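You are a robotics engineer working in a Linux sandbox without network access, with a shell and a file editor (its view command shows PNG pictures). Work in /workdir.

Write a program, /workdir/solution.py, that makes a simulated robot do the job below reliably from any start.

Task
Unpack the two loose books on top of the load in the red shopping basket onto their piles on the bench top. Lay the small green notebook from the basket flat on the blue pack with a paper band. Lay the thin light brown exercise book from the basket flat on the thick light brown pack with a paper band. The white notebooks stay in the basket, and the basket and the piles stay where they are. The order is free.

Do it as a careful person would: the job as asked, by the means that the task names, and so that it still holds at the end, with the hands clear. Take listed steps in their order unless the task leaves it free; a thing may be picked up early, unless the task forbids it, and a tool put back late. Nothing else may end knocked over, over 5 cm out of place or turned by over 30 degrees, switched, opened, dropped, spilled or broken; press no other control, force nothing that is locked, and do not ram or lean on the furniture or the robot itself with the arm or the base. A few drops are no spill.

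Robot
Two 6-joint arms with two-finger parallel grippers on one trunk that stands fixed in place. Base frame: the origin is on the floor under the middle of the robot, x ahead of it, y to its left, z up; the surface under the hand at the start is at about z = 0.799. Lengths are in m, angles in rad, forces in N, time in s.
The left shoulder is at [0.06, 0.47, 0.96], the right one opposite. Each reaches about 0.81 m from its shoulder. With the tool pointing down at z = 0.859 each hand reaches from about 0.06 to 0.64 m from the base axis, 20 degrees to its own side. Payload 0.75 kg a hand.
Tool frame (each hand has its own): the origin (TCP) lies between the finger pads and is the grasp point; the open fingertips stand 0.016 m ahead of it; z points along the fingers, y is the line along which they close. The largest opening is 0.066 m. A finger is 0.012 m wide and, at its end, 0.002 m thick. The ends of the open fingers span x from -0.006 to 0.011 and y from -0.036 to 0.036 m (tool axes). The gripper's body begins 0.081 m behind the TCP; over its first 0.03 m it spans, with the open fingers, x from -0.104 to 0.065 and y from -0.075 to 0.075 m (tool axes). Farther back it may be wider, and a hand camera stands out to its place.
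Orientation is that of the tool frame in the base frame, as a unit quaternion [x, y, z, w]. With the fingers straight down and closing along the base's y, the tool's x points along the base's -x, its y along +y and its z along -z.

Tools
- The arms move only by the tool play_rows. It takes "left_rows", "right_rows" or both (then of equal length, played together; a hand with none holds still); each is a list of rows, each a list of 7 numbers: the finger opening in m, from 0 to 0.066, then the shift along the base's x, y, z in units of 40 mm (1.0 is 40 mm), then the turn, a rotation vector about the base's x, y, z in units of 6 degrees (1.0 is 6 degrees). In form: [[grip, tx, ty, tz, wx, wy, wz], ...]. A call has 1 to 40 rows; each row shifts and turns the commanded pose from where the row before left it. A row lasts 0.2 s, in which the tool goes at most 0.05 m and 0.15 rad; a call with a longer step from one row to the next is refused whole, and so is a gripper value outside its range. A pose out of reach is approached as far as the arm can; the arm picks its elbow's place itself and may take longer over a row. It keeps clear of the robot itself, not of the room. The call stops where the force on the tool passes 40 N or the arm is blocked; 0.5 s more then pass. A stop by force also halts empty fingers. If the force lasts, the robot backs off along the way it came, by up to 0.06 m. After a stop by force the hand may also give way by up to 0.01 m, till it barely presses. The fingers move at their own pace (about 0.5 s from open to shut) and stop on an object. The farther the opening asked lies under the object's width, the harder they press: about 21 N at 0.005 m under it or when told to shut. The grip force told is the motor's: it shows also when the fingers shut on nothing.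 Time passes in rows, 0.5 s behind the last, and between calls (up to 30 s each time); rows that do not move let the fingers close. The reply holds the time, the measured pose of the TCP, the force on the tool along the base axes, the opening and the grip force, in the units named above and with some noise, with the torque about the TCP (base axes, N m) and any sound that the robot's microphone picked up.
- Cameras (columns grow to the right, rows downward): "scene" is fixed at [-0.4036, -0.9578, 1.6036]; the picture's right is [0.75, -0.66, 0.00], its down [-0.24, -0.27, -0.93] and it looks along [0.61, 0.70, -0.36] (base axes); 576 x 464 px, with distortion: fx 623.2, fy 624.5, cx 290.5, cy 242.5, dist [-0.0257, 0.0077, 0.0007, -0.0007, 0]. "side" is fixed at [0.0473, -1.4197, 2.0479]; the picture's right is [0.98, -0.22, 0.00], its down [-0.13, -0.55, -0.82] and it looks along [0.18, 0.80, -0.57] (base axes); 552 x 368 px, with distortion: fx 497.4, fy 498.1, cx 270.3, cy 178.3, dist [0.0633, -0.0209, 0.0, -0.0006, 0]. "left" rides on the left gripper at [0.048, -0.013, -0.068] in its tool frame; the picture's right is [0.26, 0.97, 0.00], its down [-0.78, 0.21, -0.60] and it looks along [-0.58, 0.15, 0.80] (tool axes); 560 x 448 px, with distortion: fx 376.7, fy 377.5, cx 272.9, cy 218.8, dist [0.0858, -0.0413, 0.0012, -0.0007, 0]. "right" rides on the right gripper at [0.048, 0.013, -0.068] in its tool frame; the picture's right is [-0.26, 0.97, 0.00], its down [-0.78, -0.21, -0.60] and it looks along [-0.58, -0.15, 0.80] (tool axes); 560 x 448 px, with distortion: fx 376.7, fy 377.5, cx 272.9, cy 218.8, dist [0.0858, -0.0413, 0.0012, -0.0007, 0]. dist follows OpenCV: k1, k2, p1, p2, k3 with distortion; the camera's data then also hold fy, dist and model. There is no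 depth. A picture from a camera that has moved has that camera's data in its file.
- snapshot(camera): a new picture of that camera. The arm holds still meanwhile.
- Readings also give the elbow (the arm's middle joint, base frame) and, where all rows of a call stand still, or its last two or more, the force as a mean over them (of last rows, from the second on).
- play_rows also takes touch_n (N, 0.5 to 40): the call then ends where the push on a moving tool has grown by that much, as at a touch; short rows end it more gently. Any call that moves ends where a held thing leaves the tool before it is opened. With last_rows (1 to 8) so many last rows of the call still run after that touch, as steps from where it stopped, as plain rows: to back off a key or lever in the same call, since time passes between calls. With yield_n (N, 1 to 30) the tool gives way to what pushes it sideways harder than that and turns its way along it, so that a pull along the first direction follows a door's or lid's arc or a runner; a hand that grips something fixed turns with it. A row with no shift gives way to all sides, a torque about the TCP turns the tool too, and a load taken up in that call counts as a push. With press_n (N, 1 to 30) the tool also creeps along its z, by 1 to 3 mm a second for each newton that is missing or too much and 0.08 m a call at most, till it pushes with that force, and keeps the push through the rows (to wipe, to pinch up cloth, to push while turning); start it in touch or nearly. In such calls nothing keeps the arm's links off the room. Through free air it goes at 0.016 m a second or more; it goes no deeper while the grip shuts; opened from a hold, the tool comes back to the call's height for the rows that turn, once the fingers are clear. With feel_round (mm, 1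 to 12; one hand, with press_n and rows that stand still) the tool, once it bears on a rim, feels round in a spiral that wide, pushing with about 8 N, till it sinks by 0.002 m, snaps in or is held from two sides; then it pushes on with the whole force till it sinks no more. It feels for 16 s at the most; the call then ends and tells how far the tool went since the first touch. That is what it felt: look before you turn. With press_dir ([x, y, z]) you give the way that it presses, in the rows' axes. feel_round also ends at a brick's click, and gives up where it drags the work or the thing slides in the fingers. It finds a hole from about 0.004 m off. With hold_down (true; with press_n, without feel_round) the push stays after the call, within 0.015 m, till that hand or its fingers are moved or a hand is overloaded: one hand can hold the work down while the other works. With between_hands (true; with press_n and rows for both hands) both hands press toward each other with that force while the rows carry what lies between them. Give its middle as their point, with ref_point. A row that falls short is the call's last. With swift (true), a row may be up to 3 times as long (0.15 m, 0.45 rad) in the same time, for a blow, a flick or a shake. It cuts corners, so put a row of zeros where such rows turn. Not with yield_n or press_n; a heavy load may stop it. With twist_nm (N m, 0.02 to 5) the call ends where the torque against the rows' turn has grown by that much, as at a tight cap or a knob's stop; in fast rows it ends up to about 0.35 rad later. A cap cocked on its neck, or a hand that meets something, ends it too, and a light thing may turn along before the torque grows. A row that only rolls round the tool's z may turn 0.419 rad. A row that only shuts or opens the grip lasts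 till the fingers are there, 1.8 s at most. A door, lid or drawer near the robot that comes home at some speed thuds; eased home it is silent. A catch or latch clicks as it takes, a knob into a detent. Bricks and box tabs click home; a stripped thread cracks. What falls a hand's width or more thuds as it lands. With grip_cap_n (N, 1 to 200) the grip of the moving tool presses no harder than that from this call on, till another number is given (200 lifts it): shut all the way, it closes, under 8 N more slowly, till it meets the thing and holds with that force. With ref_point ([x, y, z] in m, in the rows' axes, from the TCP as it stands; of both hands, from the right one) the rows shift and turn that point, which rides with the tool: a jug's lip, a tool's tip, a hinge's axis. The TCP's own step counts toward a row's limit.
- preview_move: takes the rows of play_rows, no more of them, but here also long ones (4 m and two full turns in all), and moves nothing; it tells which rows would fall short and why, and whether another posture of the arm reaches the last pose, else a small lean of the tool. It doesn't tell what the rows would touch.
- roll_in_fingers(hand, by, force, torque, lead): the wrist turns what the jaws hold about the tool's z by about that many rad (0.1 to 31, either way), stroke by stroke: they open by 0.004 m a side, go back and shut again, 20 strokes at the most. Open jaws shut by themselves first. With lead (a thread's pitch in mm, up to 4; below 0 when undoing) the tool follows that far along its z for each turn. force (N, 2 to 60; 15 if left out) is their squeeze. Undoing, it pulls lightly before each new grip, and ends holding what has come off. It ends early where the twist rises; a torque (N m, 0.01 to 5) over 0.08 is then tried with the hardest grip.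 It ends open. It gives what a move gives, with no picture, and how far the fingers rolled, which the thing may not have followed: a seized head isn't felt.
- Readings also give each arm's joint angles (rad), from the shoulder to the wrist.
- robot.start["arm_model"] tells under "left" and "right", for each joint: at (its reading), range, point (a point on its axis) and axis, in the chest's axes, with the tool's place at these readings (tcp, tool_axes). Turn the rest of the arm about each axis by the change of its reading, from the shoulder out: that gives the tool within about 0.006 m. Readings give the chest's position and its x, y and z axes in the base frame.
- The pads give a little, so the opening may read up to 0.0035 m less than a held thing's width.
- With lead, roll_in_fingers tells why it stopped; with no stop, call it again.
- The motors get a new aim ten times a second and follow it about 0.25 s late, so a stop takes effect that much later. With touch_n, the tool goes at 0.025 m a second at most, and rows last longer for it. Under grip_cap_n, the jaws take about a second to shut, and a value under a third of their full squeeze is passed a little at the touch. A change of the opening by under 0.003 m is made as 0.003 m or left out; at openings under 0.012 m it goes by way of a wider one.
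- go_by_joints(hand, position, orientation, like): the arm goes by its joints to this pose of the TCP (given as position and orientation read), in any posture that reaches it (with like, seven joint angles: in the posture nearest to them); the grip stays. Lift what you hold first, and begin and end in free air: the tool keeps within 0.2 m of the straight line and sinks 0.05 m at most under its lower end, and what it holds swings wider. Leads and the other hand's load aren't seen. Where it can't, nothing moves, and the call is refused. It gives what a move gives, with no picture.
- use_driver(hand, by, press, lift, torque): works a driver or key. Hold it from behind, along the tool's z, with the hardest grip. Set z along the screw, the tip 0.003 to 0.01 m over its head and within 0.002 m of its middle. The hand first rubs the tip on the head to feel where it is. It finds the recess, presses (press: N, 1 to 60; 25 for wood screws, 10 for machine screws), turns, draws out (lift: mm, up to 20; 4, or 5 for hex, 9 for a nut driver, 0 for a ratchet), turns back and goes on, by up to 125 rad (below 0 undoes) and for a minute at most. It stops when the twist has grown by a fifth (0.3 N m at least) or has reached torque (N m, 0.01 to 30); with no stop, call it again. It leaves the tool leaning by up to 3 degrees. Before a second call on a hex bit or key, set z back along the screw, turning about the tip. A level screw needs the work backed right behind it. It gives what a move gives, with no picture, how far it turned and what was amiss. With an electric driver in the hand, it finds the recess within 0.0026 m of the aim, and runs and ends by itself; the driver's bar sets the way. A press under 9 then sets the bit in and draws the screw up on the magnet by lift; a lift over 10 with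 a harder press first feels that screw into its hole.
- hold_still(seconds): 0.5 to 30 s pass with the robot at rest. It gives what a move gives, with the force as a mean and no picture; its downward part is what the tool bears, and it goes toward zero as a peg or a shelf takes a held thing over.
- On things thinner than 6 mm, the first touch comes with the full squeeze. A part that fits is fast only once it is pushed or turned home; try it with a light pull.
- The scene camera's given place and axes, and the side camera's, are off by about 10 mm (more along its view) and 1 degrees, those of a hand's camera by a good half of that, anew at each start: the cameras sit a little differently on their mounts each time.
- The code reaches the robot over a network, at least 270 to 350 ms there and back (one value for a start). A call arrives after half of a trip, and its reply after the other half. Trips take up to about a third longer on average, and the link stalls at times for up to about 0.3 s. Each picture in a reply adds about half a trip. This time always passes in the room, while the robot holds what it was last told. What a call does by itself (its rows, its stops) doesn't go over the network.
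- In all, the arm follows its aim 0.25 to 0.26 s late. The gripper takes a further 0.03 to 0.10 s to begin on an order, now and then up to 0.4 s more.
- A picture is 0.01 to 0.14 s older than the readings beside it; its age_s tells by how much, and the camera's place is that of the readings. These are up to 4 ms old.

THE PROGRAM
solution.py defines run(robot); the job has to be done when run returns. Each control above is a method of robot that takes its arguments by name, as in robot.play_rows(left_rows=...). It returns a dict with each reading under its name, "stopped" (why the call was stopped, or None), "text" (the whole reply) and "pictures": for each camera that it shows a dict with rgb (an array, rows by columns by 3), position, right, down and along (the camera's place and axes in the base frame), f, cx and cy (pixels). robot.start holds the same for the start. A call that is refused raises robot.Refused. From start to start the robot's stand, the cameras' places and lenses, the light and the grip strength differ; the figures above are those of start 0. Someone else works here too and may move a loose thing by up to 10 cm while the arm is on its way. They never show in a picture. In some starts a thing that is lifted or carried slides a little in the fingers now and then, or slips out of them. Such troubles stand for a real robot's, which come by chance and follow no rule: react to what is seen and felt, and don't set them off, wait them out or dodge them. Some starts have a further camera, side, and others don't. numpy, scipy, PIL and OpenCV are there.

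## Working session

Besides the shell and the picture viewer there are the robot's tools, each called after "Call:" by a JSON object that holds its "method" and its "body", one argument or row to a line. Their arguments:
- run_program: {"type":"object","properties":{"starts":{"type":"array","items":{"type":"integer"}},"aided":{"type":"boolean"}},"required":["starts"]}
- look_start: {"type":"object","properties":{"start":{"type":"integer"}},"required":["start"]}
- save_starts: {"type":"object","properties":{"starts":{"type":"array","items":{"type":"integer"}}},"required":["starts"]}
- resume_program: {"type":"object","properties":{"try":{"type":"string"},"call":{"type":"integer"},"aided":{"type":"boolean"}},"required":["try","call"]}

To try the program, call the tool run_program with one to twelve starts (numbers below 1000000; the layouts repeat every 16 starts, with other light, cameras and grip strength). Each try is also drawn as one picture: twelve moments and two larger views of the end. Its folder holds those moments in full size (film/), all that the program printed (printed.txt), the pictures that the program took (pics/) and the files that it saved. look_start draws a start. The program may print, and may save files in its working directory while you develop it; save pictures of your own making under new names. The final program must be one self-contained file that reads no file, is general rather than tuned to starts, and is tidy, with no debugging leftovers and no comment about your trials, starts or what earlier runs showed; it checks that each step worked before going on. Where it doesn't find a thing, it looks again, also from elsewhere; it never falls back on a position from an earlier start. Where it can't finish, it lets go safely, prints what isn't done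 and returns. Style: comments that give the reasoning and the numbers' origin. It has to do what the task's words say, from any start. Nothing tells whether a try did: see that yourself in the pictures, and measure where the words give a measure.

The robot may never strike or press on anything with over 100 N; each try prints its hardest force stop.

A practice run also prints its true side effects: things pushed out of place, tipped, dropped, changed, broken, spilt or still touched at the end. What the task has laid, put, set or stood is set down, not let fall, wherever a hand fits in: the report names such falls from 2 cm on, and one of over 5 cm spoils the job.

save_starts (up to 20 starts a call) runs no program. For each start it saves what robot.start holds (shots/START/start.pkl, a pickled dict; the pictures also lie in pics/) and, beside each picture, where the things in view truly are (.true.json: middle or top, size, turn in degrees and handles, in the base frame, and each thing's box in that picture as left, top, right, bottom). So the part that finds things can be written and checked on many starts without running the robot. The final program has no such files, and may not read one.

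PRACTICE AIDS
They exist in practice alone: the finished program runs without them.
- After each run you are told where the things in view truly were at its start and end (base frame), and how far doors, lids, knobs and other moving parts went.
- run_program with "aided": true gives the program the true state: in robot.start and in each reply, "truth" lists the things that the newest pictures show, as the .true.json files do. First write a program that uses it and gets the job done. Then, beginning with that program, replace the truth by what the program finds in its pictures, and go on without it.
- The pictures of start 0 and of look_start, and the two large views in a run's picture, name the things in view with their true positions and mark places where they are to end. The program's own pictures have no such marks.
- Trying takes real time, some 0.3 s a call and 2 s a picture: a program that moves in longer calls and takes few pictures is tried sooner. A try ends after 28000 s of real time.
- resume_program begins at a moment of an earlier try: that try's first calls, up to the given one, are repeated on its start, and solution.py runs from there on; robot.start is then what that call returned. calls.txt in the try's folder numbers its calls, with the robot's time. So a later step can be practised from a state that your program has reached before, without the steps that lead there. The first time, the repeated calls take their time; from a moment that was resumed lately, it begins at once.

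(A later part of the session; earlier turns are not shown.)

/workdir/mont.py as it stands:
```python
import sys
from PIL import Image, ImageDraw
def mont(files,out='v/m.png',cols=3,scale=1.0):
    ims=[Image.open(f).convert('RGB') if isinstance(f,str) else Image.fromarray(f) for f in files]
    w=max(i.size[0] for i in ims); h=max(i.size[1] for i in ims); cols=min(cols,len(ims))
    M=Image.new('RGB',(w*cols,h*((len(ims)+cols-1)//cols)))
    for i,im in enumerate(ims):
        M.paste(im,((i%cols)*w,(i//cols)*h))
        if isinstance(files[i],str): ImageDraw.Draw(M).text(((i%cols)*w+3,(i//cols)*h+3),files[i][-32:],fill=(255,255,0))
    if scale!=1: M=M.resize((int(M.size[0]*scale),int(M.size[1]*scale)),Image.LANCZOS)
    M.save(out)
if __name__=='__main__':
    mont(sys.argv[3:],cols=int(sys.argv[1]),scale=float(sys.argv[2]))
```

Call:
{"method": "run_program", "body": {
  "starts": [0,2,3,8],
  "aided": true
}}

```text
start 0: the program ran to its end; ended at 110 s after 76 calls; force stops 0; side effects: none; picture: runs/004_start0/film.png
truly, at the start (base frame, m): small plain notebook middle [0.442, -0.024, 1.189], turned -90.0 degrees; small notebook pack of six middle [0.411, -0.334, 0.924], turned 0.0 degrees; exercise book middle [0.462, -0.023, 1.182], turned -90.0 degrees; exercise book pack of six middle [0.41, 0.296, 0.899], turned -90.0 degrees; notebook pack of five middle [0.431, -0.334, 0.887], turned -90.0 degrees; bench basket pull handle middle [0.53, 0.264, 1.025], turned to -0.0 degrees (shut 0.0, open 140.0); bench basket rear handle middle [0.531, -0.199, 1.161], turned to -0.0 degrees (shut 0.0, open 92.0); notebook pack of five middle [0.431, -0.334, 0.852], turned -90.0 degrees; notebook pack of four middle [0.43, 0.316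, 0.859], turned 0.0 degrees; notebook pack of four middle [0.43, 0.366, 0.819], turned 0.0 degrees; bench basket front handle middle [0.53, 0.163, 1.161], turned to -0.0 degrees (shut 0.0, open 92.0); notebook pack of five middle [0.431, -0.334, 0.817], turned -90.0 degrees; bench basket rear left wheel middle [0.383, -0.197, 0.83], turned to -0.0 degrees (shut 0.0, open 360.0)
truly, at the end (base frame, m): small plain notebook middle [0.442, -0.024, 1.189], turned -90.0 degrees; small notebook pack of six middle [0.411, -0.334, 0.924], turned 0.0 degrees; exercise book middle [0.462, -0.023, 1.182], turned -90.0 degrees; exercise book pack of six middle [0.41, 0.296, 0.899], turned -90.0 degrees; notebook pack of four middle [0.43, 0.316, 0.859], turned 0.0 degrees; bench basket front left wheel middle [0.382, 0.159, 0.83], turned to -0.0 degrees (shut 0.0, open 360.0); notebook pack of four middle [0.43, 0.366, 0.819], turned 0.0 degrees; notebook pack of five middle [0.431, -0.334, 0.887], turned -90.0 degrees; notebook pack of five middle [0.431, -0.334, 0.852], turned -90.0 degrees; bench basket pull handle middle [0.53, 0.264, 1.025], turned to -0.0 degrees (shut 0.0, open 140.0); notebook pack of five middle [0.431, -0.334, 0.817], turned -90.0 degrees; bench basket rear handle middle [0.531, -0.199, 1.161], turned to -0.0 degrees (shut 0.0, open 92.0); bench basket front handle middle [0.53, 0.163, 1.161], turned to -0.0 degrees (shut 0.0, open 92.0); bench basket rear left wheel middle [0.383, -0.197, 0.83], turned to -0.0 degrees (shut 0.0, open 360.0); notebook pack of three middle [0.53, -0.01, 1.001], turned 179.0 degrees; notebook pack of three middle [0.53, -0.014, 0.931], turned 179.0 degrees
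truly, parts that move: bench basket pull handle turns from 0 (shut) to 140 (open) degrees: -0 at the start, -0 to -0 on the way, -0 at the end; bench basket rear handle turns from 0 (shut) to 92 (open) degrees: -0 at the start, -0 to -0 on the way, -0 at the end; bench basket front handle turns from 0 (shut) to 92 (open) degrees: -0 at the start, -0 to -0 on the way, -0 at the end; bench basket rear left wheel turns from 0 (shut) to 360 (open) degrees: -0 at the start, -0 to -0 on the way, -0 at the end; white grid notebook cover turns from 0 (shut) to 180 (open) degrees: -0 at the start, -0 to -0 on the way, -0 at the end; bench basket rear right wheel turns from 0 (shut) to 360 (open) degrees: -0 at the start, -0 to -0 on the way, -0 at the end; bench basket front left wheel turns from 0 (shut) to 360 (open) degrees: -0 at the start, -0 to -0 on the way, -0 at the end; white ruled notebook cover turns from 0 (shut) to 180 (open) degrees: -0 at the start, -0 to -0 on the way, -0 at the end
-0.4  6.1 -0.5] open 0.03 0.0 q [ 1.48  0.22  0.    1.5   1.55 -1.32  0.13] None
move right t 34.6 p [ 0.2946 -0.0176  1.1905] dp [ -2.4   6.4 -13.5] dR [-1.6  0.6 -0.6] f [-0.4  6.5 -0.5] open 0.03 0.1 q [ 1.48  0.22  0.    1.5   1.55 -1.32  0.13] None
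move right t 36.7 p [ 0.2946 -0.0176  1.1905] dp [ -2.4   6.4 -13.5] dR [-1.7  0.6 -0.8] f [ 0.5  6.8 -0.5] open 0.0 16.5 q [ 1.48  0.22  0.    1.5   1.55 -1.32  0.12] None
move right t 38.0 p [ 0.2946 -0.0176  1.1905] dp [ -2.4   6.4 -13.5] dR [-1.7  0.6 -0.8] f [ 0.4  6.4 -0.5] open 0.0 16.8 q [ 1.48  0.22  0.    1.5   1.55 -1.32  0.12] None
move right t 40.3 p [ 0.2944 -0.0175  1.1914] dp [ -2.6   6.5 -12.6] dR [-1.6  0.4 -0.6] f [ 1.1 10.3  2.9] open 0.0657 0.1 q [ 1.48  0.22  0.    1.5   1.54 -1.32  0.13] None
move right t 57.3 p [ 0.4123 -0.5185  1.0493] dp [  1.3   0.5 -14.7] dR [ 1.1  2.3 -0.6] f [ 1.4  0.2 -7.5] open 0.0657 0.0 q [-0.62  0.42  0.    1.72  1.23  2.08 -0.62] None
move left t 85.0 p [ 0.2759 -0.0369  1.2079] dp [ -1.1 -12.9 -21.1] dR [2.5 1.1 0.9] f [ -0.6 -23.3   4.6] open 0.066 0.0 q [ 1.53  0.42  0.    1.15  1.6  -1.37 -0.05] None
move left t 86.2 p [ 0.2756 -0.0359  1.2081] dp [ -1.4 -11.9 -20.9] dR [2.5 0.8 0.7] f [ -1.1 -23.5   5.8] open 0.066 0.0 q [ 1.53  0.41  0.    1.16  1.59 -1.37 -0.05] None
move left t 87.9 p [ 0.2968 -0.0335  1.1866] dp [ -0.2  -9.5 -17.4] dR [2.  1.  0.8] f [  0.2 -19.3   3.6] open 0.066 0.1 q [ 1.49  0.41  0.    1.23  1.58 -1.33  0.03] None
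move left t 89.1 p [ 0.2969 -0.0334  1.1861] dp [ -0.1  -9.4 -17.9] dR [2.1 0.9 0.8] f [  0.4 -18.    3.4] open 0.066 0.2 q [ 1.49  0.41  0.    1.23  1.57 -1.33  0.03] None
move left t 91.2 p [ 0.2971 -0.0333  1.1865] dp [  0.1  -9.3 -17.5] dR [2.1 0.7 0.9] f [ -0.6 -17.9   3.9] open 0.03 0.0 q [ 1.49  0.41  0.    1.23  1.57 -1.33  0.03] None
move left t 92.5 p [ 0.2971 -0.0333  1.1865] dp [  0.1  -9.3 -17.5] dR [2.1 0.7 0.9] f [  0.1 -19.2   2.9] open 0.03 0.2 q [ 1.49  0.41  0.    1.23  1.57 -1.33  0.03] None
move left t 94.6 p [ 0.2971 -0.0333  1.1867] dp [  0.1  -9.3 -17.3] dR [2.2 0.7 0.9] f [ -0.4 -11.6   0.6] open 0.0 16.3 q [ 1.49  0.41  0.    1.23  1.57 -1.33  0.03] None
move left t 95.8 p [ 0.2971 -0.0333  1.1867] dp [  0.1  -9.3 -17.3] dR [2.2 0.7 0.9] f [  0.5 -10.4   1.1] open 0.0 16.1 q [ 1.49  0.41  0.    1.23  1.57 -1.33  0.03] None
move left t 98.5 p [ 0.2971 -0.0334  1.1868] dp [  0.1  -9.4 -17.2] dR [2.3 0.7 0.8] f [-0.6  1.1  0.1] open 0.066 0.0 q [ 1.49  0.41  0.    1.23  1.57 -1.33  0.03] None

start 2: the program ran to its end; ended at 122 s after 77 calls; force stops 0; side effects: none; picture: runs/004_start2/film.png
truly, at the start (base frame, m): small plain notebook middle [0.533, 0.015, 1.185], turned -97.0 degrees; small notebook pack of six middle [0.465, -0.289, 0.92], turned -7.0 degrees; exercise book middle [0.553, 0.012, 1.178], turned -97.0 degrees; exercise book pack of six middle [0.538, 0.336, 0.895], turned -97.0 degrees; notebook pack of five middle [0.485, -0.292, 0.883], turned -97.0 degrees; notebook pack of five middle [0.485, -0.292, 0.848], turned -97.0 degrees; notebook pack of four middle [0.561, 0.354, 0.855], turned -7.0 degrees; bench basket pull handle middle [0.654, 0.29, 1.021], turned to -0.0 degrees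 (shut 0.0, open 140.0); bench basket rear handle middle [0.6, -0.17, 1.157], turned to -0.0 degrees (shut 0.0, open 92.0); notebook pack of five middle [0.485, -0.292, 0.813], turned -97.0 degrees; notebook pack of four middle [0.567, 0.403, 0.815], turned -7.0 degrees; bench basket front handle middle [0.642, 0.189, 1.157], turned to -0.0 degrees (shut 0.0, open 92.0)
truly, at the end (base frame, m): small plain notebook middle [0.533, 0.015, 1.185], turned -97.0 degrees; small notebook pack of six middle [0.465, -0.289, 0.92], turned -7.0 degrees; exercise book middle [0.553, 0.012, 1.178], turned -97.0 degrees; exercise book pack of six middle [0.538, 0.336, 0.895], turned -97.0 degrees; notebook pack of four middle [0.561, 0.354, 0.855], turned -7.0 degrees; notebook pack of five middle [0.485, -0.292, 0.883], turned -97.0 degrees; bench basket front left wheel middle [0.495, 0.203, 0.826], turned to -0.0 degrees (shut 0.0, open 360.0); bench basket rear handle middle [0.6, -0.17, 1.157], turned to -0.0 degrees (shut 0.0, open 92.0); notebook pack of four middle [0.567, 0.403, 0.815], turned -7.0 degrees; notebook pack of five middle [0.485, -0.292, 0.848], turned -97.0 degrees; notebook pack of five middle [0.485, -0.292, 0.813], turned -97.0 degrees; bench basket pull handle middle [0.654, 0.29, 1.021], turned to -0.0 degrees (shut 0.0, open 140.0); bench basket rear left wheel middle [0.453, -0.15, 0.826], turned to -0.0 degrees (shut 0.0, open 360.0); bench basket front handle middle [0.642, 0.189, 1.157], turned to -0.0 degrees (shut 0.0, open 92.0); white grid notebook cover middle [0.621, 0.009, 1.07], turned to -0.0 degrees (shut 0.0, open 180.0); grid notebook middle [0.621, 0.009, 1.063], turned 173.0 degrees
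truly, parts that move: bench basket pull handle turns from 0 (shut) to 140 (open) degrees: -0 at the start, -0 to -0 on the way, -0 at the end; bench basket rear handle turns from 0 (shut) to 92 (open) degrees: -0 at the start, -0 to -0 on the way, -0 at the end; bench basket front handle turns from 0 (shut) to 92 (open) degrees: -0 at the start, -0 to -0 on the way, -0 at the end; white grid notebook cover turns from 0 (shut) to 180 (open) degrees: -0 at the start, -0 to -0 on the way, -0 at the end; white ruled notebook cover turns from 0 (shut) to 180 (open) degrees: -0 at the start, -0 to -0 on the way, -0 at the end; bench basket rear left wheel turns from 0 (shut) to 360 (open) degrees: -0 at the start, -0 to -0 on the way, -0 at the end; bench basket rear right wheel turns from 0 (shut) to 360 (open) degrees: -0 at the start, -0 to -0 on the way, -0 at the end; white grid notebook cover turns from 0 (shut) to 180 (open) degrees: -0 at the start, -0 to -0 on the way, -0 at the end
-7.8  8.5  5.7] f [ 3.5 12.5 -1.5] open 0.03 0.0 q [ 1.25  0.52  0.    0.99  1.78 -1.13 -0.27] None
move right t 38.2 p [0.411  0.0326 1.1785] dp [ 21.9  -0.1 -21.5] dR [-7.8  8.5  5.7] f [ 3.  13.2  0.3] open 0.0 25.8 q [ 1.25  0.52  0.    0.99  1.78 -1.13 -0.27] None
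move right t 39.5 p [0.411  0.0326 1.1785] dp [ 21.9  -0.1 -21.5] dR [-7.8  8.5  5.7] f [ 3.5 13.7 -0.7] open 0.0 25.8 q [ 1.25  0.52  0.    0.99  1.78 -1.13 -0.27] None
move right t 41.9 p [0.411  0.0326 1.1785] dp [ 21.9  -0.1 -21.5] dR [-7.8  8.5  5.7] f [ 3.6 13.3 -0.3] open 0.0659 0.1 q [ 1.25  0.52  0.    0.99  1.78 -1.13 -0.27] None
poses 10 right t 44.8 p [ 0.3069 -0.3079  1.283 ] dp [26.9 -7.9  3. ] dR [-5.3  7.7  5.8] f [-2.3  7.8  7.6] open 0.0659 0.0 q [ 1.24 -0.66  0.    1.97  1.83 -1.2  -0.43] None
   want q [ 1.45 -0.62  0.    2.05  1.59 -1.45 -0.14] [ 1.24 -0.66  0.    1.97  1.83 -1.2  -0.43]
poses 20 right t 47.5 p [ 0.4136 -0.3126  1.2672] dp [ 53.6 107.4  47.2] dR [-11.4  -0.5 -21.2] f [-1.7  1.1  5.9] open 0.0659 0.1 q [ 0.43 -0.56  0.    1.99  3.04 -0.24 -1.64] None
   want q [-0.52 -0.59  0.    2.23  1.59  1.31 -0.08] [ 0.43 -0.56  0.    1.99  3.04 -0.24 -1.64]
poses 48 right t 58.9 p [ 0.4997 -0.3636  1.0951] dp [ 57.2 109.   35.1] dR [ -8.4  -5.8 -21.6] f [-4.   2.8 -5.6] open 0.0659 0.0 q [-0.19  0.08  0.    1.97 -1.52 -1.24  2.53] None
   want q [-0.51  0.35  0.    1.79  1.35  1.9  -0.61] [-0.19  0.08  0.    1.97 -1.52 -1.24  2.53]
move right t 60.2 p [ 0.4987 -0.364   1.0957] dp [ 56.2 108.6  35.7] dR [ -8.5  -5.9 -21.2] f [-3.7  3.4 -5.7] open 0.0659 0.1 q [-0.2   0.08  0.    1.96 -1.53 -1.25  2.54] None
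move right t 62.1 p [ 0.501  -0.3457  1.0266] dp [ 56.1 107.1  46.6] dR [ -8.4  -7.4 -21. ] f [ 2.2 -2.6  5.8] open 0.0659 0.1 q [-0.14  0.21  0.    2.06 -1.42 -1.24  2.26] None
move right t 63.4 p [ 0.5013 -0.3459  1.0257] dp [ 56.4 106.9  45.7] dR [ -8.4  -7.3 -21.1] f [ 1.9 -2.   5.3] open 0.0659 0.2 q [-0.14  0.22  0.    2.06 -1.41 -1.24  2.26] None
move right t 66.5 p [ 0.4989 -0.3633  1.0876] dp [ 56.4 109.3  27.6] dR [ -8.5  -5.2 -21.2] f [ 0.8  0.9 -6.8] open 0.0659 0.0 q [-0.19  0.09  0.    1.98 -1.52 -1.25  2.52] None
move left t 94.8 p [0.3722 0.026  1.2057] dp [  3.   -9.1 -19.3] dR [1.9 1.4 1. ] f [  4.3 -19.2   3.5] open 0.0659 0.1 q [ 1.27  0.17  0.    1.52  1.54 -0.99  0.09] None
move left t 96.1 p [0.3728 0.0265 1.2062] dp [  3.6  -8.6 -18.8] dR [1.9 1.1 0.8] f [  2.7 -17.9   2.8] open 0.0659 0.1 q [ 1.27  0.17  0.    1.52  1.53 -0.99  0.09] None

start 3: the program ran to its end; ended at 108 s after 76 calls; force stops 0; side effects: none; picture: runs/004_start3/film.png
truly, at the start (base frame, m): small plain notebook middle [0.494, -0.008, 1.198], turned -96.0 degrees; small notebook pack of six middle [0.441, -0.319, 0.932], turned -6.0 degrees; exercise book middle [0.526, -0.006, 1.19], turned -96.0 degrees; exercise book pack of six middle [0.501, 0.308, 0.907], turned -96.0 degrees; notebook pack of five middle [0.461, -0.321, 0.895], turned -96.0 degrees; notebook pack of five middle [0.461, -0.321, 0.86], turned -96.0 degrees; bench basket rear handle middle [0.573, -0.197, 1.169], turned to -0.0 degrees (shut 0.0, open 92.0); notebook pack of four middle [0.523, 0.326, 0.867], turned -6.0 degrees; bench basket pull handle middle [0.618, 0.264, 1.033], turned to -0.0 degrees (shut 0.0, open 140.0); notebook pack of five middle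 [0.461, -0.321, 0.825], turned -96.0 degrees; notebook pack of four middle [0.528, 0.376, 0.827], turned -6.0 degrees; bench basket front handle middle [0.608, 0.163, 1.169], turned to -0.0 degrees (shut 0.0, open 92.0); bench basket rear left wheel middle [0.426, -0.18, 0.838], turned to -0.0 degrees (shut 0.0, open 360.0)
truly, at the end (base frame, m): small plain notebook middle [0.494, -0.008, 1.198], turned -96.0 degrees; small notebook pack of six middle [0.441, -0.319, 0.932], turned -6.0 degrees; exercise book middle [0.526, -0.006, 1.19], turned -96.0 degrees; exercise book pack of six middle [0.501, 0.308, 0.907], turned -96.0 degrees; notebook pack of four middle [0.523, 0.326, 0.867], turned -6.0 degrees; bench basket front left wheel middle [0.46, 0.175, 0.838], turned to -0.0 degrees (shut 0.0, open 360.0); notebook pack of four middle [0.528, 0.376, 0.827], turned -6.0 degrees; notebook pack of five middle [0.461, -0.321, 0.895], turned -96.0 degrees; notebook pack of five middle [0.461, -0.321, 0.86], turned -96.0 degrees; bench basket pull handle middle [0.618, 0.264, 1.033], turned to -0.0 degrees (shut 0.0, open 140.0); notebook pack of five middle [0.461, -0.321, 0.825], turned -96.0 degrees; bench basket rear handle middle [0.573, -0.197, 1.169], turned to -0.0 degrees (shut 0.0, open 92.0); bench basket front handle middle [0.608, 0.163, 1.169], turned to -0.0 degrees (shut 0.0, open 92.0); bench basket rear left wheel middle [0.426, -0.18, 0.838], turned to -0.0 degrees (shut 0.0, open 360.0); notebook pack of three middle [0.591, -0.009, 1.01], turned 173.0 degrees; notebook pack of three middle [0.591, -0.013, 0.94], turned 174.0 degrees
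truly, parts that move: bench basket rear handle turns from 0 (shut) to 92 (open) degrees: -0 at the start, -0 to -0 on the way, -0 at the end; bench basket pull handle turns from 0 (shut) to 140 (open) degrees: -0 at the start, -0 to -0 on the way, -0 at the end; bench basket front handle turns from 0 (shut) to 92 (open) degrees: -0 at the start, -0 to -0 on the way, -0 at the end; bench basket rear left wheel turns from 0 (shut) to 360 (open) degrees: -0 at the start, -0 to -0 on the way, -0 at the end; white grid notebook cover turns from 0 (shut) to 180 (open) degrees: -0 at the start, -0 to -0 on the way, -0 at the end; white ruled notebook cover turns from 0 (shut) to 180 (open) degrees: -0 at the start, -0 to -0 on the way, -0 at the end; bench basket rear right wheel turns from 0 (shut) to 360 (open) degrees: -0 at the start, -0 to -0 on the way, -0 at the end; bench basket front left wheel turns from 0 (shut) to 360 (open) degrees: -0 at the start, -0 to -0 on the way, -0 at the end
   want q [ 1.46  0.61  0.    0.51  1.81 -1.48 -0.48] [ 1.46  0.68  0.    0.39  1.82 -1.51 -0.55]
move right t 26.9 p [0.3283 0.0202 1.2173] dp [ -1.6  11.  -20.7] dR [-2.3  1.2 -0.8] f [ 2.4 23.7  5.2] open 0.0661 0.0 q [ 1.43  0.45  0.    1.06  1.61 -1.38 -0.11] None
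move right t 28.2 p [0.3282 0.0195 1.2175] dp [ -1.7  10.3 -20.5] dR [-2.4  0.9 -0.7] f [ 1.9 24.8  6.7] open 0.0661 0.0 q [ 1.43  0.45  0.    1.07  1.6  -1.37 -0.1 ] None
move right t 29.8 p [0.3473 0.0152 1.1941] dp [ -2.5   8.  -18.9] dR [-2.2  0.9 -0.8] f [ 2.6 22.   3.9] open 0.0661 0.1 q [ 1.39  0.44  0.    1.15  1.58 -1.33 -0.02] None
move right t 31.0 p [0.3476 0.0153 1.1937] dp [ -2.2   8.1 -19.3] dR [-2.2  1.  -0.7] f [ 2.  21.8  4.1] open 0.0661 0.0 q [ 1.39  0.44  0.    1.16  1.58 -1.33 -0.02] None
move right t 33.1 p [0.3479 0.0152 1.1937] dp [ -1.9   8.  -19.3] dR [-2.2  0.9 -0.8] f [ 2.4 20.   3.3] open 0.0301 0.0 q [ 1.39  0.44  0.    1.16  1.58 -1.33 -0.02] None
move right t 34.3 p [0.3479 0.0152 1.1937] dp [ -1.9   8.  -19.3] dR [-2.2  0.9 -0.8] f [ 3.1 20.1  2.5] open 0.0301 0.0 q [ 1.39  0.44  0.    1.16  1.58 -1.33 -0.02] None
move right t 36.3 p [0.3479 0.0152 1.1937] dp [ -1.9   8.  -19.3] dR [-2.2  0.9 -0.8] f [ 1.1 12.3  1.3] open 0.0 20.4 q [ 1.39  0.44  0.    1.16  1.58 -1.33 -0.02] None
move right t 37.5 p [0.3479 0.0152 1.1937] dp [ -1.9   8.  -19.3] dR [-2.2  0.9 -0.8] f [ 1.4 12.8  1.1] open 0.0 20.6 q [ 1.39  0.44  0.    1.16  1.58 -1.33 -0.02] None
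move right t 40.2 p [0.3479 0.0152 1.1942] dp [ -1.9   8.  -18.8] dR [-2.2  0.8 -0.8] f [-0.4 -4.1 -1.2] open 0.0661 0.0 q [ 1.39  0.44  0.    1.16  1.58 -1.33 -0.02] None
move right t 57.3 p [ 0.4228 -0.5029  1.0574] dp [  1.1   0.1 -14.6] dR [ 0.9  2.6 -0.7] f [-1.1  2.2 -7.6] open 0.0661 0.0 q [-0.6   0.36  0.    1.8   1.3   1.98 -0.59] None
move left t 83.7 p [ 0.3301 -0.0007  1.2209] dp [  0.2  -9.9 -17.1] dR [1.9 1.1 0.6] f [  3.2 -21.3   5.3] open 0.0661 0.1 q [ 1.39  0.23  0.    1.39  1.58 -1.12  0.  ] None
move left t 84.9 p [ 0.33   -0.0004  1.2208] dp [  0.1  -9.6 -17.2] dR [2.  0.8 0.6] f [  2.7 -20.8   6.7] open 0.0661 0.1 q [ 1.39  0.22  0.    1.39  1.57 -1.12  0.01] None

start 8: the program ran to its end; ended at 113 s after 76 calls; force stops 0; side effects: none; picture: runs/004_start8/film.png
truly, at the start (base frame, m): small plain notebook middle [0.543, 0.012, 1.181], turned -86.0 degrees; small notebook pack of six middle [0.543, -0.304, 0.916], turned 4.0 degrees; exercise book middle [0.572, 0.009, 1.174], turned -86.0 degrees; exercise book pack of six middle [0.496, 0.324, 0.891], turned -86.0 degrees; bench basket pull handle middle [0.618, 0.3, 1.016], turned to -0.0 degrees (shut 0.0, open 140.0); notebook pack of four middle [0.515, 0.345, 0.851], turned 4.0 degrees; notebook pack of four middle [0.511, 0.395, 0.811], turned 4.0 degrees; notebook pack of five middle [0.562, -0.303, 0.878], turned -86.0 degrees; bench basket front handle middle [0.626, 0.199, 1.153], turned to -0.0 degrees (shut 0.0, open 92.0); notebook pack of five middle [0.562, -0.303, 0.843], turned -86.0 degrees
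truly, at the end (base frame, m): small plain notebook middle [0.543, 0.012, 1.181], turned -86.0 degrees; small notebook pack of six middle [0.543, -0.304, 0.916], turned 4.0 degrees; exercise book middle [0.572, 0.009, 1.174], turned -86.0 degrees; exercise book pack of six middle [0.496, 0.324, 0.891], turned -86.0 degrees; notebook pack of four middle [0.515, 0.345, 0.851], turned 4.0 degrees; bench basket front left wheel middle [0.478, 0.185, 0.822], turned to -0.0 degrees (shut 0.0, open 360.0); notebook pack of four middle [0.511, 0.395, 0.811], turned 4.0 degrees; notebook pack of five middle [0.562, -0.303, 0.878], turned -86.0 degrees; notebook pack of five middle [0.562, -0.303, 0.843], turned -86.0 degrees; notebook pack of five middle [0.562, -0.303, 0.808], turned -86.0 degrees; bench basket pull handle middle [0.618, 0.3, 1.016], turned to -0.0 degrees (shut 0.0, open 140.0); bench basket rear handle middle [0.652, -0.162, 1.153], turned to -0.0 degrees (shut 0.0, open 92.0); bench basket front handle middle [0.626, 0.199, 1.153], turned to -0.0 degrees (shut 0.0, open 92.0); bench basket rear left wheel middle [0.505, -0.17, 0.822], turned to -0.0 degrees (shut 0.0, open 360.0); notebook pack of three middle [0.638, 0.027, 0.993], turned -177.0 degrees; notebook pack of three middle [0.639, 0.023, 0.923], turned -177.0 degrees
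truly, parts that move: bench basket pull handle turns from 0 (shut) to 140 (open) degrees: -0 at the start, -0 to -0 on the way, -0 at the end; bench basket front handle turns from 0 (shut) to 92 (open) degrees: -0 at the start, -0 to -0 on the way, -0 at the end; bench basket rear handle turns from 0 (shut) to 92 (open) degrees: -0 at the start, -0 to -0 on the way, -0 at the end; white grid notebook cover turns from 0 (shut) to 180 (open) degrees: -0 at the start, -0 to -0 on the way, -0 at the end; white ruled notebook cover turns from 0 (shut) to 180 (open) degrees: -0 at the start, -0 to -0 on the way, -0 at the end; bench basket rear left wheel turns from 0 (shut) to 360 (open) degrees: -0 at the start, -0 to -0 on the way, -0 at the end; bench basket rear right wheel turns from 0 (shut) to 360 (open) degrees: -0 at the start, -0 to -0 on the way, -0 at the end; bench basket front left wheel turns from 0 (shut) to 360 (open) degrees: -0 at the start, -0 to -0 on the way, -0 at the end
move right t 27.4 p [0.3791 0.0118 1.1986] dp [  0.7  11.3 -22.4] dR [-2.3  1.5 -0.9] f [ 3.9 20.   2.6] open 0.066 0.0 q [ 1.29  0.33  0.    1.3   1.58 -1.06  0.02] None
move right t 28.6 p [0.3787 0.0114 1.1987] dp [  0.3  10.9 -22.3] dR [-2.4  1.1 -0.6] f [ 4.7 20.8  3.7] open 0.066 0.1 q [ 1.29  0.33  0.    1.31  1.56 -1.06  0.02] None
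move right t 59.0 p [ 0.5581 -0.488   1.0318] dp [  2.2   0.5 -24.2] dR [ 0.6  3.3 -0.7] f [ 0.9  1.2 -7.4] open 0.0657 0.0 q [-0.4   0.86  0.    1.    1.45  2.02 -0.25] None
move left t 86.8 p [ 0.3791 -0.0113  1.1987] dp [  0.7 -11.8 -22.3] dR [2.4 1.5 0.8] f [  4.3 -23.8   4.3] open 0.066 0.0 q [ 1.32  0.43  0.    1.16  1.6  -1.23 -0.04] None
move left t 88.0 p [ 0.3789 -0.0108  1.1991] dp [  0.5 -11.3 -21.9] dR [2.6 1.1 0.7] f [  5.1 -23.6   4.4] open 0.066 0.0 q [ 1.32  0.42  0.    1.17  1.59 -1.22 -0.03] None
move left t 89.8 p [ 0.3979 -0.004   1.1835] dp [ -0.5  -5.9 -12.5] dR [1.4 0.8 0.6] f [  2.6 -14.2   3.8] open 0.066 0.1 q [ 1.27  0.42  0.    1.23  1.56 -1.18  0.05] None
move left t 91.0 p [ 0.3979 -0.0041  1.1836] dp [ -0.5  -6.  -12.4] dR [1.4 0.8 0.6] f [  3.1 -13.1   4.5] open 0.066 0.2 q [ 1.27  0.42  0.    1.23  1.56 -1.18  0.05] None
move left t 93.3 p [ 0.3985 -0.0039  1.1835] dp [  0.1  -5.8 -12.5] dR [1.3 0.8 0.7] f [ 1.6 -6.4  1.5] open 0.0301 0.0 q [ 1.27  0.42  0.    1.23  1.56 -1.18  0.05] None
move left t 94.6 p [ 0.3985 -0.0039  1.1835] dp [  0.1  -5.8 -12.5] dR [1.3 0.8 0.7] f [ 1.  -6.7  0.8] open 0.0301 0.0 q [ 1.27  0.42  0.    1.23  1.56 -1.18  0.05] None
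move left t 97.2 p [ 0.3985 -0.0039  1.1835] dp [  0.1  -5.8 -12.5] dR [1.3 0.8 0.7] f [ 0.8 -4.2  0.4] open 0.0 25.6 q [ 1.27  0.42  0.    1.23  1.56 -1.18  0.05] None
move left t 98.5 p [ 0.3985 -0.0039  1.1835] dp [  0.1  -5.8 -12.5] dR [1.3 0.8 0.7] f [ 1.7 -4.1  0.6] open 0.0 25.9 q [ 1.27  0.42  0.    1.23  1.56 -1.18  0.05] None
move left t 101.3 p [ 0.3984 -0.0039  1.1835] dp [  0.   -5.8 -12.5] dR [1.3 0.8 0.7] f [ 1.8 -2.9  0.5] open 0.0657 0.0 q [ 1.27  0.42  0.    1.23  1.56 -1.18  0.05] None
```

```bash
cd /workdir; head -8 runs/004_start2/printed.txt | cut -c1-250; python3 - <<'E'
import pickle
from mont import mont
L=pickle.load(open('runs/004_start3/log.pkl','rb'))
print([(t,c) for t,c,r in L])
mont([r['pictures'][c]['rgb'] for t,c,r in L[1:] if t!='pre3_30'],cols=6,scale=0.58)
E
```

```text
poses 6 right t 24.7 p [0.3743 0.0449 1.2493] dp [23.6 -6.3 -1.7] dR [-5.5  7.4  6.9] f [ 1.  -5.   0.6] open 0.0659 0.0 q [ 1.31  0.75  0.    0.22  2.07 -1.4  -0.79] None
   want q [ 1.39  0.82  0.    0.2   1.85 -1.43 -0.6 ] [ 1.31  0.75  0.    0.22  2.07 -1.4  -0.79]
move right t 26.0 p [0.3745 0.0447 1.2495] dp [23.8 -6.5 -1.5] dR [-5.5  7.3  6.7] f [ 0.6 -5.6  1.1] open 0.0659 0.0 q [ 1.31  0.75  0.    0.22  2.07 -1.4  -0.79] None
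move right t 27.9 p [0.3918 0.0382 1.2048] dp [ 22.6   3.1 -20.2] dR [-7.7  8.6  5.7] f [ 6.5 26.2  8.4] open 0.0659 0.0 q [ 1.29  0.53  0.    0.88  1.82 -1.19 -0.37] None
move right t 29.2 p [0.3918 0.0379 1.2047] dp [ 22.6   2.8 -20.3] dR [-7.9  8.4  5.7] f [ 6.4 26.2  7.8] open 0.0659 0.1 q [ 1.29  0.53  0.    0.88  1.81 -1.19 -0.36] None
move right t 31.2 p [0.411  0.0331 1.1786] dp [ 21.9   0.4 -21.4] dR [-7.8  8.5  5.7] f [ 6.7 24.9  5.6] open 0.0659 0.0 q [ 1.25  0.52  0.    0.99  1.78 -1.13 -0.27] None
move right t 32.5 p [0.411  0.0327 1.1785] dp [ 21.9   0.  -21.5] dR [-7.8  8.5  5.7] f [ 7.3 25.1  5.7] open 0.0659 0.0 q [ 1.25  0.52  0.    0.99  1.78 -1.13 -0.27] None
move right t 34.7 p [0.411  0.0327 1.1785] dp [ 21.9   0.  -21.5] dR [-7.8  8.5  5.7] f [ 3.2 13.1 -0.2] open 0.03 0.1 q [ 1.25  0.52  0.    0.99  1.78 -1.13 -0.27] None
[('start', ''), ('pack', 'right'), ('over1', 'right'), ('over2', 'right'), ('pre1', 'right'), ('pre2', 'right'), ('pre3', 'right'), ('pre3_30', 'right'), ('pre3_0', 'right'), ('hov1', 'right'), ('hov2', 'right'), ('', 'scene'), ('', 'side'), ('pack', 'left'), ('over1', 'left'), ('over2', 'left'), ('pre1', 'left'), ('pre2', 'left'), ('pre3', 'left'), ('pre3_30', 'left'), ('pre3_0', 'left'), ('hov1', 'left'), ('hov2', 'left'), ('', 'scene'), ('', 'side')]
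```

View /workdir/v/m.png

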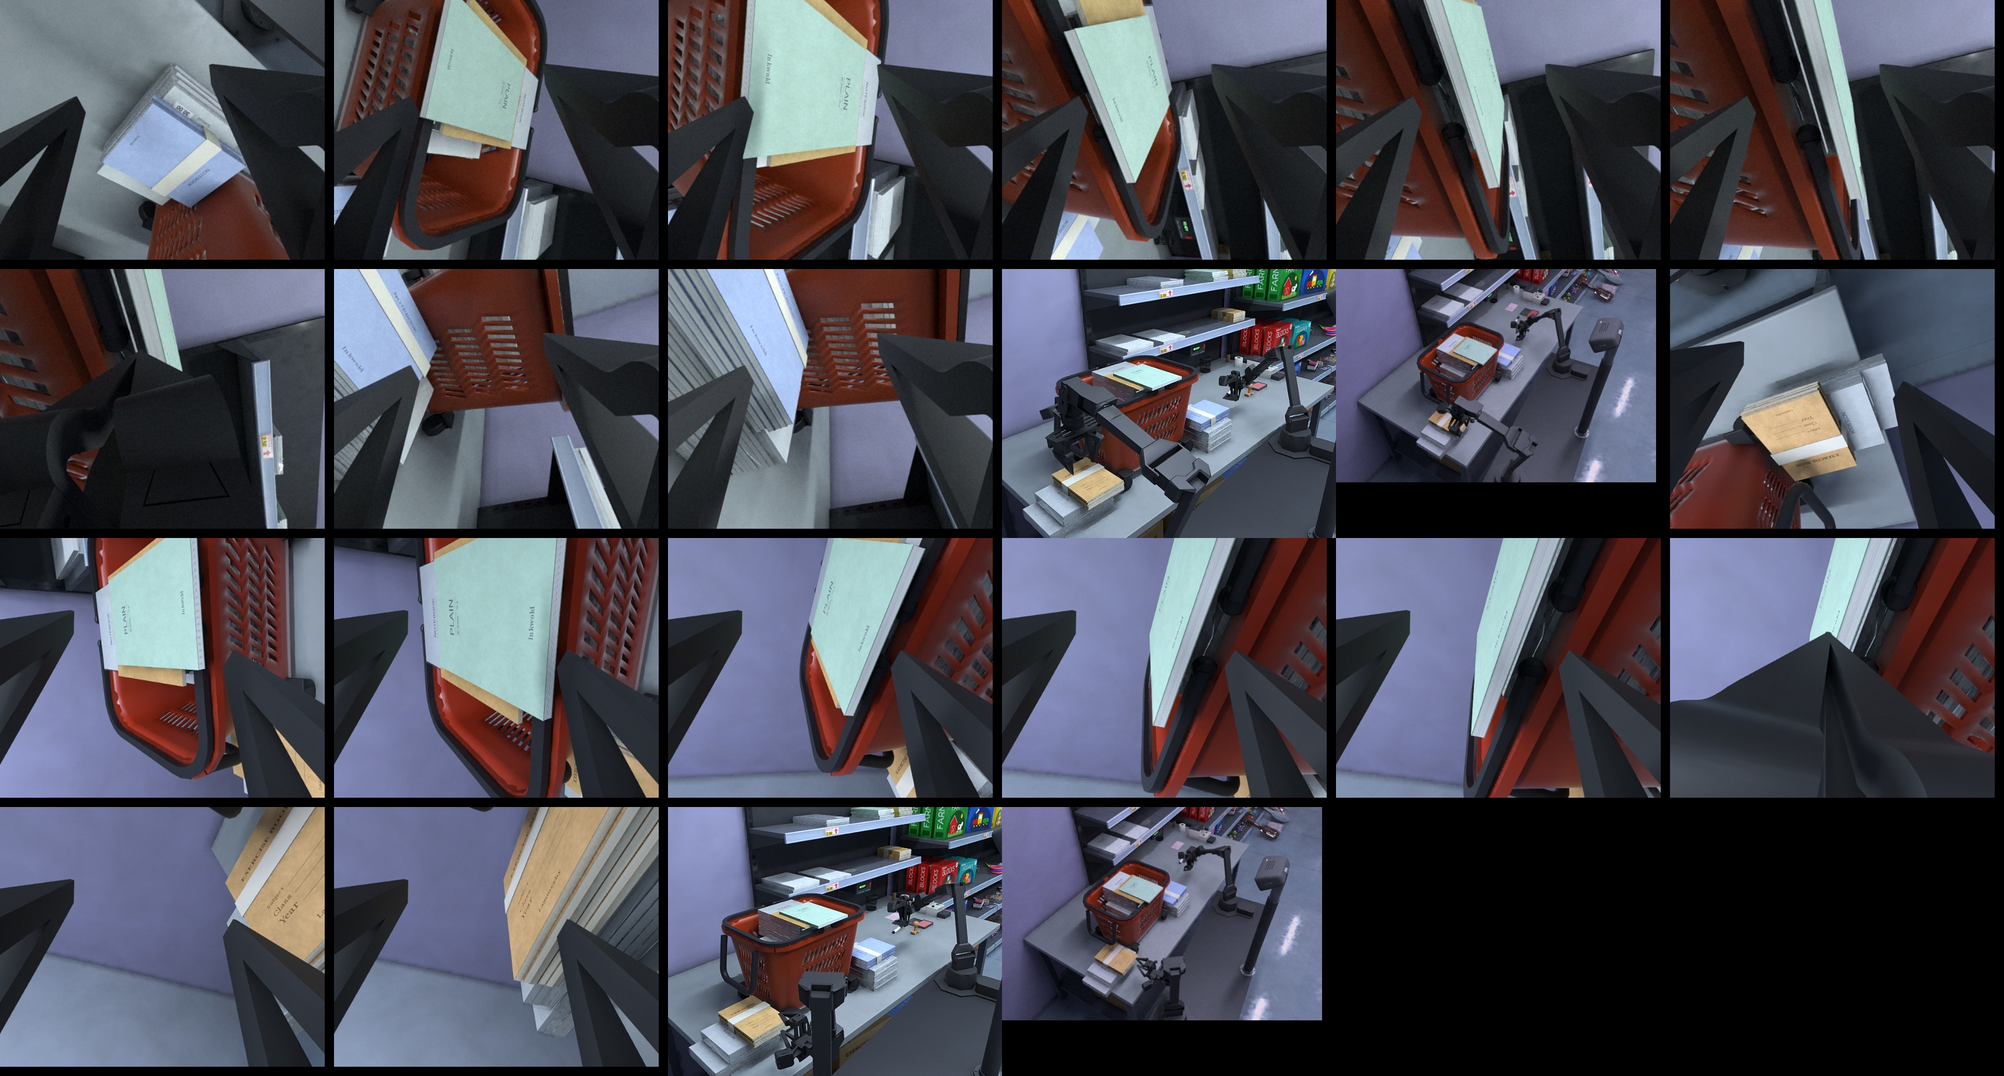

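```bash
cd /workdir; python3 - <<'E'
import pickle,numpy as np,cv2
from mont import mont
L=pickle.load(open('runs/004_start3/log.pkl','rb'))
D={(t,c):r for t,c,r in L}
ims=[]
for t,(x0,y0) in (('pre3',(40,80)),('hov1',(340,160)),('pre3_30',(140,100)),('pre3_30',(270,130)),('pre3_0',(200,120))):
    im=D[(t,'left')]['pictures']['left']['rgb']
    im=np.clip(255*(im/255.)**0.55,0,255).astype(np.uint8)[y0:y0+130,x0:x0+130]
    im=cv2.resize(im,None,fx=4,fy=4,interpolation=cv2.INTER_CUBIC); ims.append(im)
ims.append(np.clip(255*(D[('pre3_30','left')]['pictures']['left']['rgb']/255.)**0.55,0,255).astype(np.uint8))
mont(ims,cols=3,scale=0.85)
E
```

```text
(no output)
```

View /workdir/v/m.png

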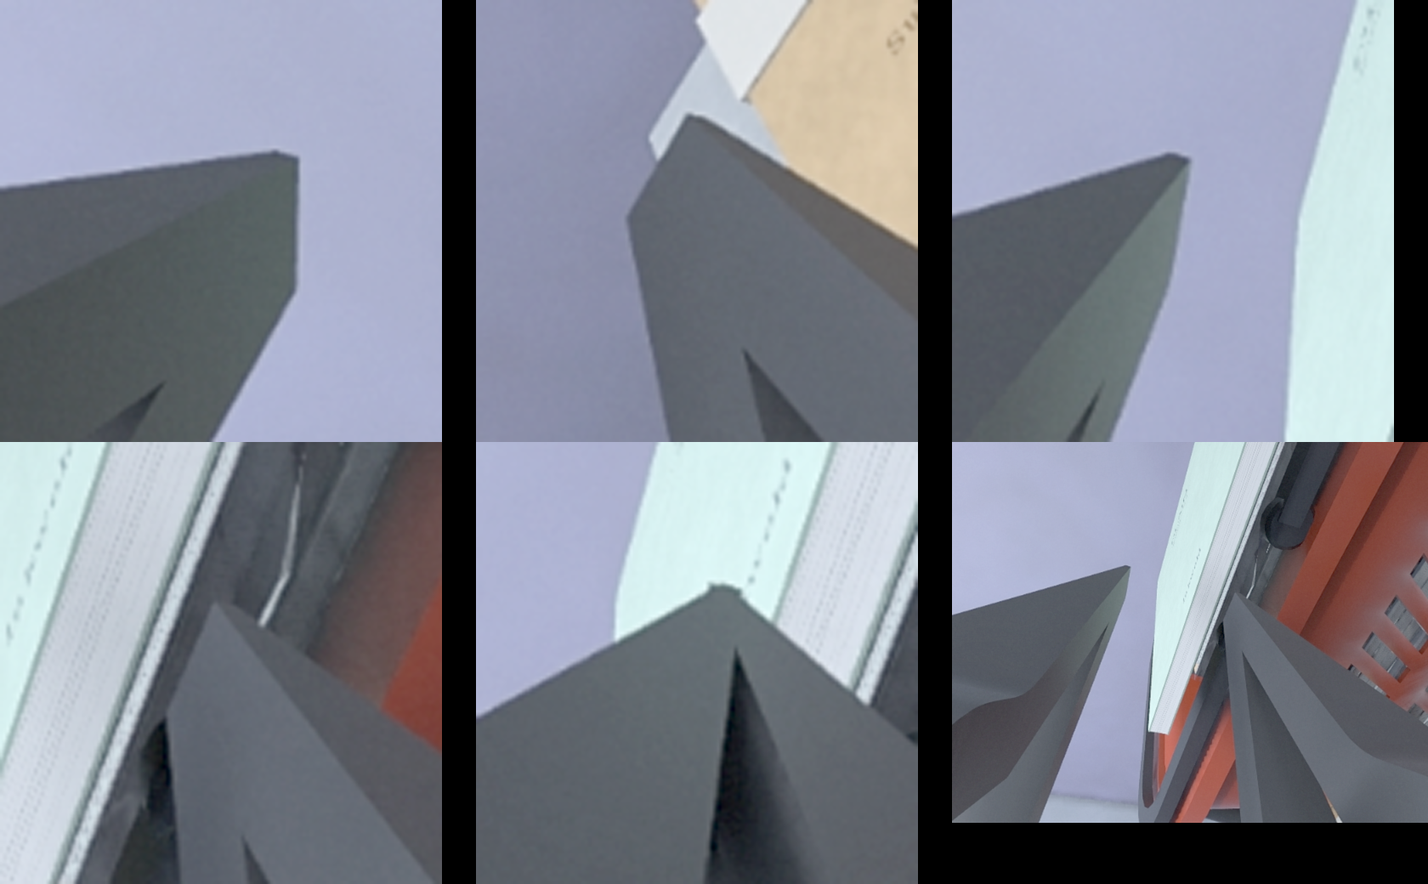

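```bash
cd /workdir; cat > fitfinger.py <<'E'
import pickle,numpy as np,cv2
from scipy.optimize import least_squares
from scipy.spatial.transform import Rotation as Rot
np.set_printoptions(precision=3,suppress=True,linewidth=150)
d=pickle.load(open('shots/3/start.pkl','rb')); p=d['pictures']['left']; R=Rot.from_quat(d['left_orientation']).as_matrix()
t0=R.T@(p['position']-d['left_position'])*1000; C0=R.T@np.c_[p['right'],p['down'],p['along']]
K=np.array([[p['f'],0,p['cx']],[0,p['fy'],p['cy']],[0,0,1]])
obs={(-1,66):[(121,123.9),(127.1,126),(126.9,164.5),(39.5,134.8),(39.5,169.2),(102.1,209.2)],
(1,66):[(406.3,194.2),(402.1,193),(383.9,223.6),(469.2,232.1),(469.2,252.7),(396,289.2)],
(-1,30):[(203.9,144.2),(209.5,146.3),(203.3,183.9),(139.5,163),(149.2,229.2),(184.8,229.2)],
(1,30):[(336.6,178),(332.7,176.9),(318.3,208.9),(399.2,220.7),(397.4,259.2),(322.4,259.2)]}
def f(x):
    t=t0+x[:3]; C=Rot.from_rotvec(np.radians(x[3:6])).as_matrix()@C0
    w,th,sxo,syo,sxp,syi,sxm,g0=x[6:]; r=list(x[3:6]/0.6)
    for (s,g),o in obs.items():
        n=cv2.undistortPoints(np.array(o,float)[:,None],K,p['dist'])[:,0]
        P=np.array([[w,s*(g/2+g0+th),16],[w,s*(g/2+g0),16],[-w,s*(g/2+g0),16]])
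        D=np.array([[sxo,s*syo,-1],[sxp,s*syi,-1],[-sxm,s*syi,-1]])
        c=(P-t)@C; r+=list(((c[:,:2]/c[:,2:]-n[:3])*377).ravel())
        N=np.cross(c,D@C); r+=list((N*np.c_[n[3:],np.ones(3)]).sum(1)/np.linalg.norm(N[:,:2],axis=1)*377)
    return np.array(r)
r=least_squares(f,[0]*6+[5,1.5,.3,.3,.3,0,.3,0]); print(r.x); print(np.sqrt(np.diag(np.linalg.inv(r.jac.T@r.jac)))); print(r.fun.round(1))
E
python3 fitfinger.py
```

```text
[-1.846  1.227  4.21   0.028 -0.131 -0.507  5.006  1.27   0.207  0.43   0.21   0.076  0.327 -0.023]
[0.891 0.441 0.739 0.237 0.587 0.174 0.097 0.145 0.029 0.057 0.015 0.01  0.036 0.183]
[ 0.  -0.2 -0.8  0.2  0.4  0.3 -0.2 -1.   0.6 -0.4  0.1 -0.2 -0.1 -0.2 -0.7 -0.1 -0.2  0.3 -0.   0.2  0.2  0.1  0.8  0.   0.1 -0.4 -1.2  0.  -0.3
  1.4  1.  -0.4 -0.1 -0.5  0.5  0.3 -0.3 -0.3 -0.1]
```

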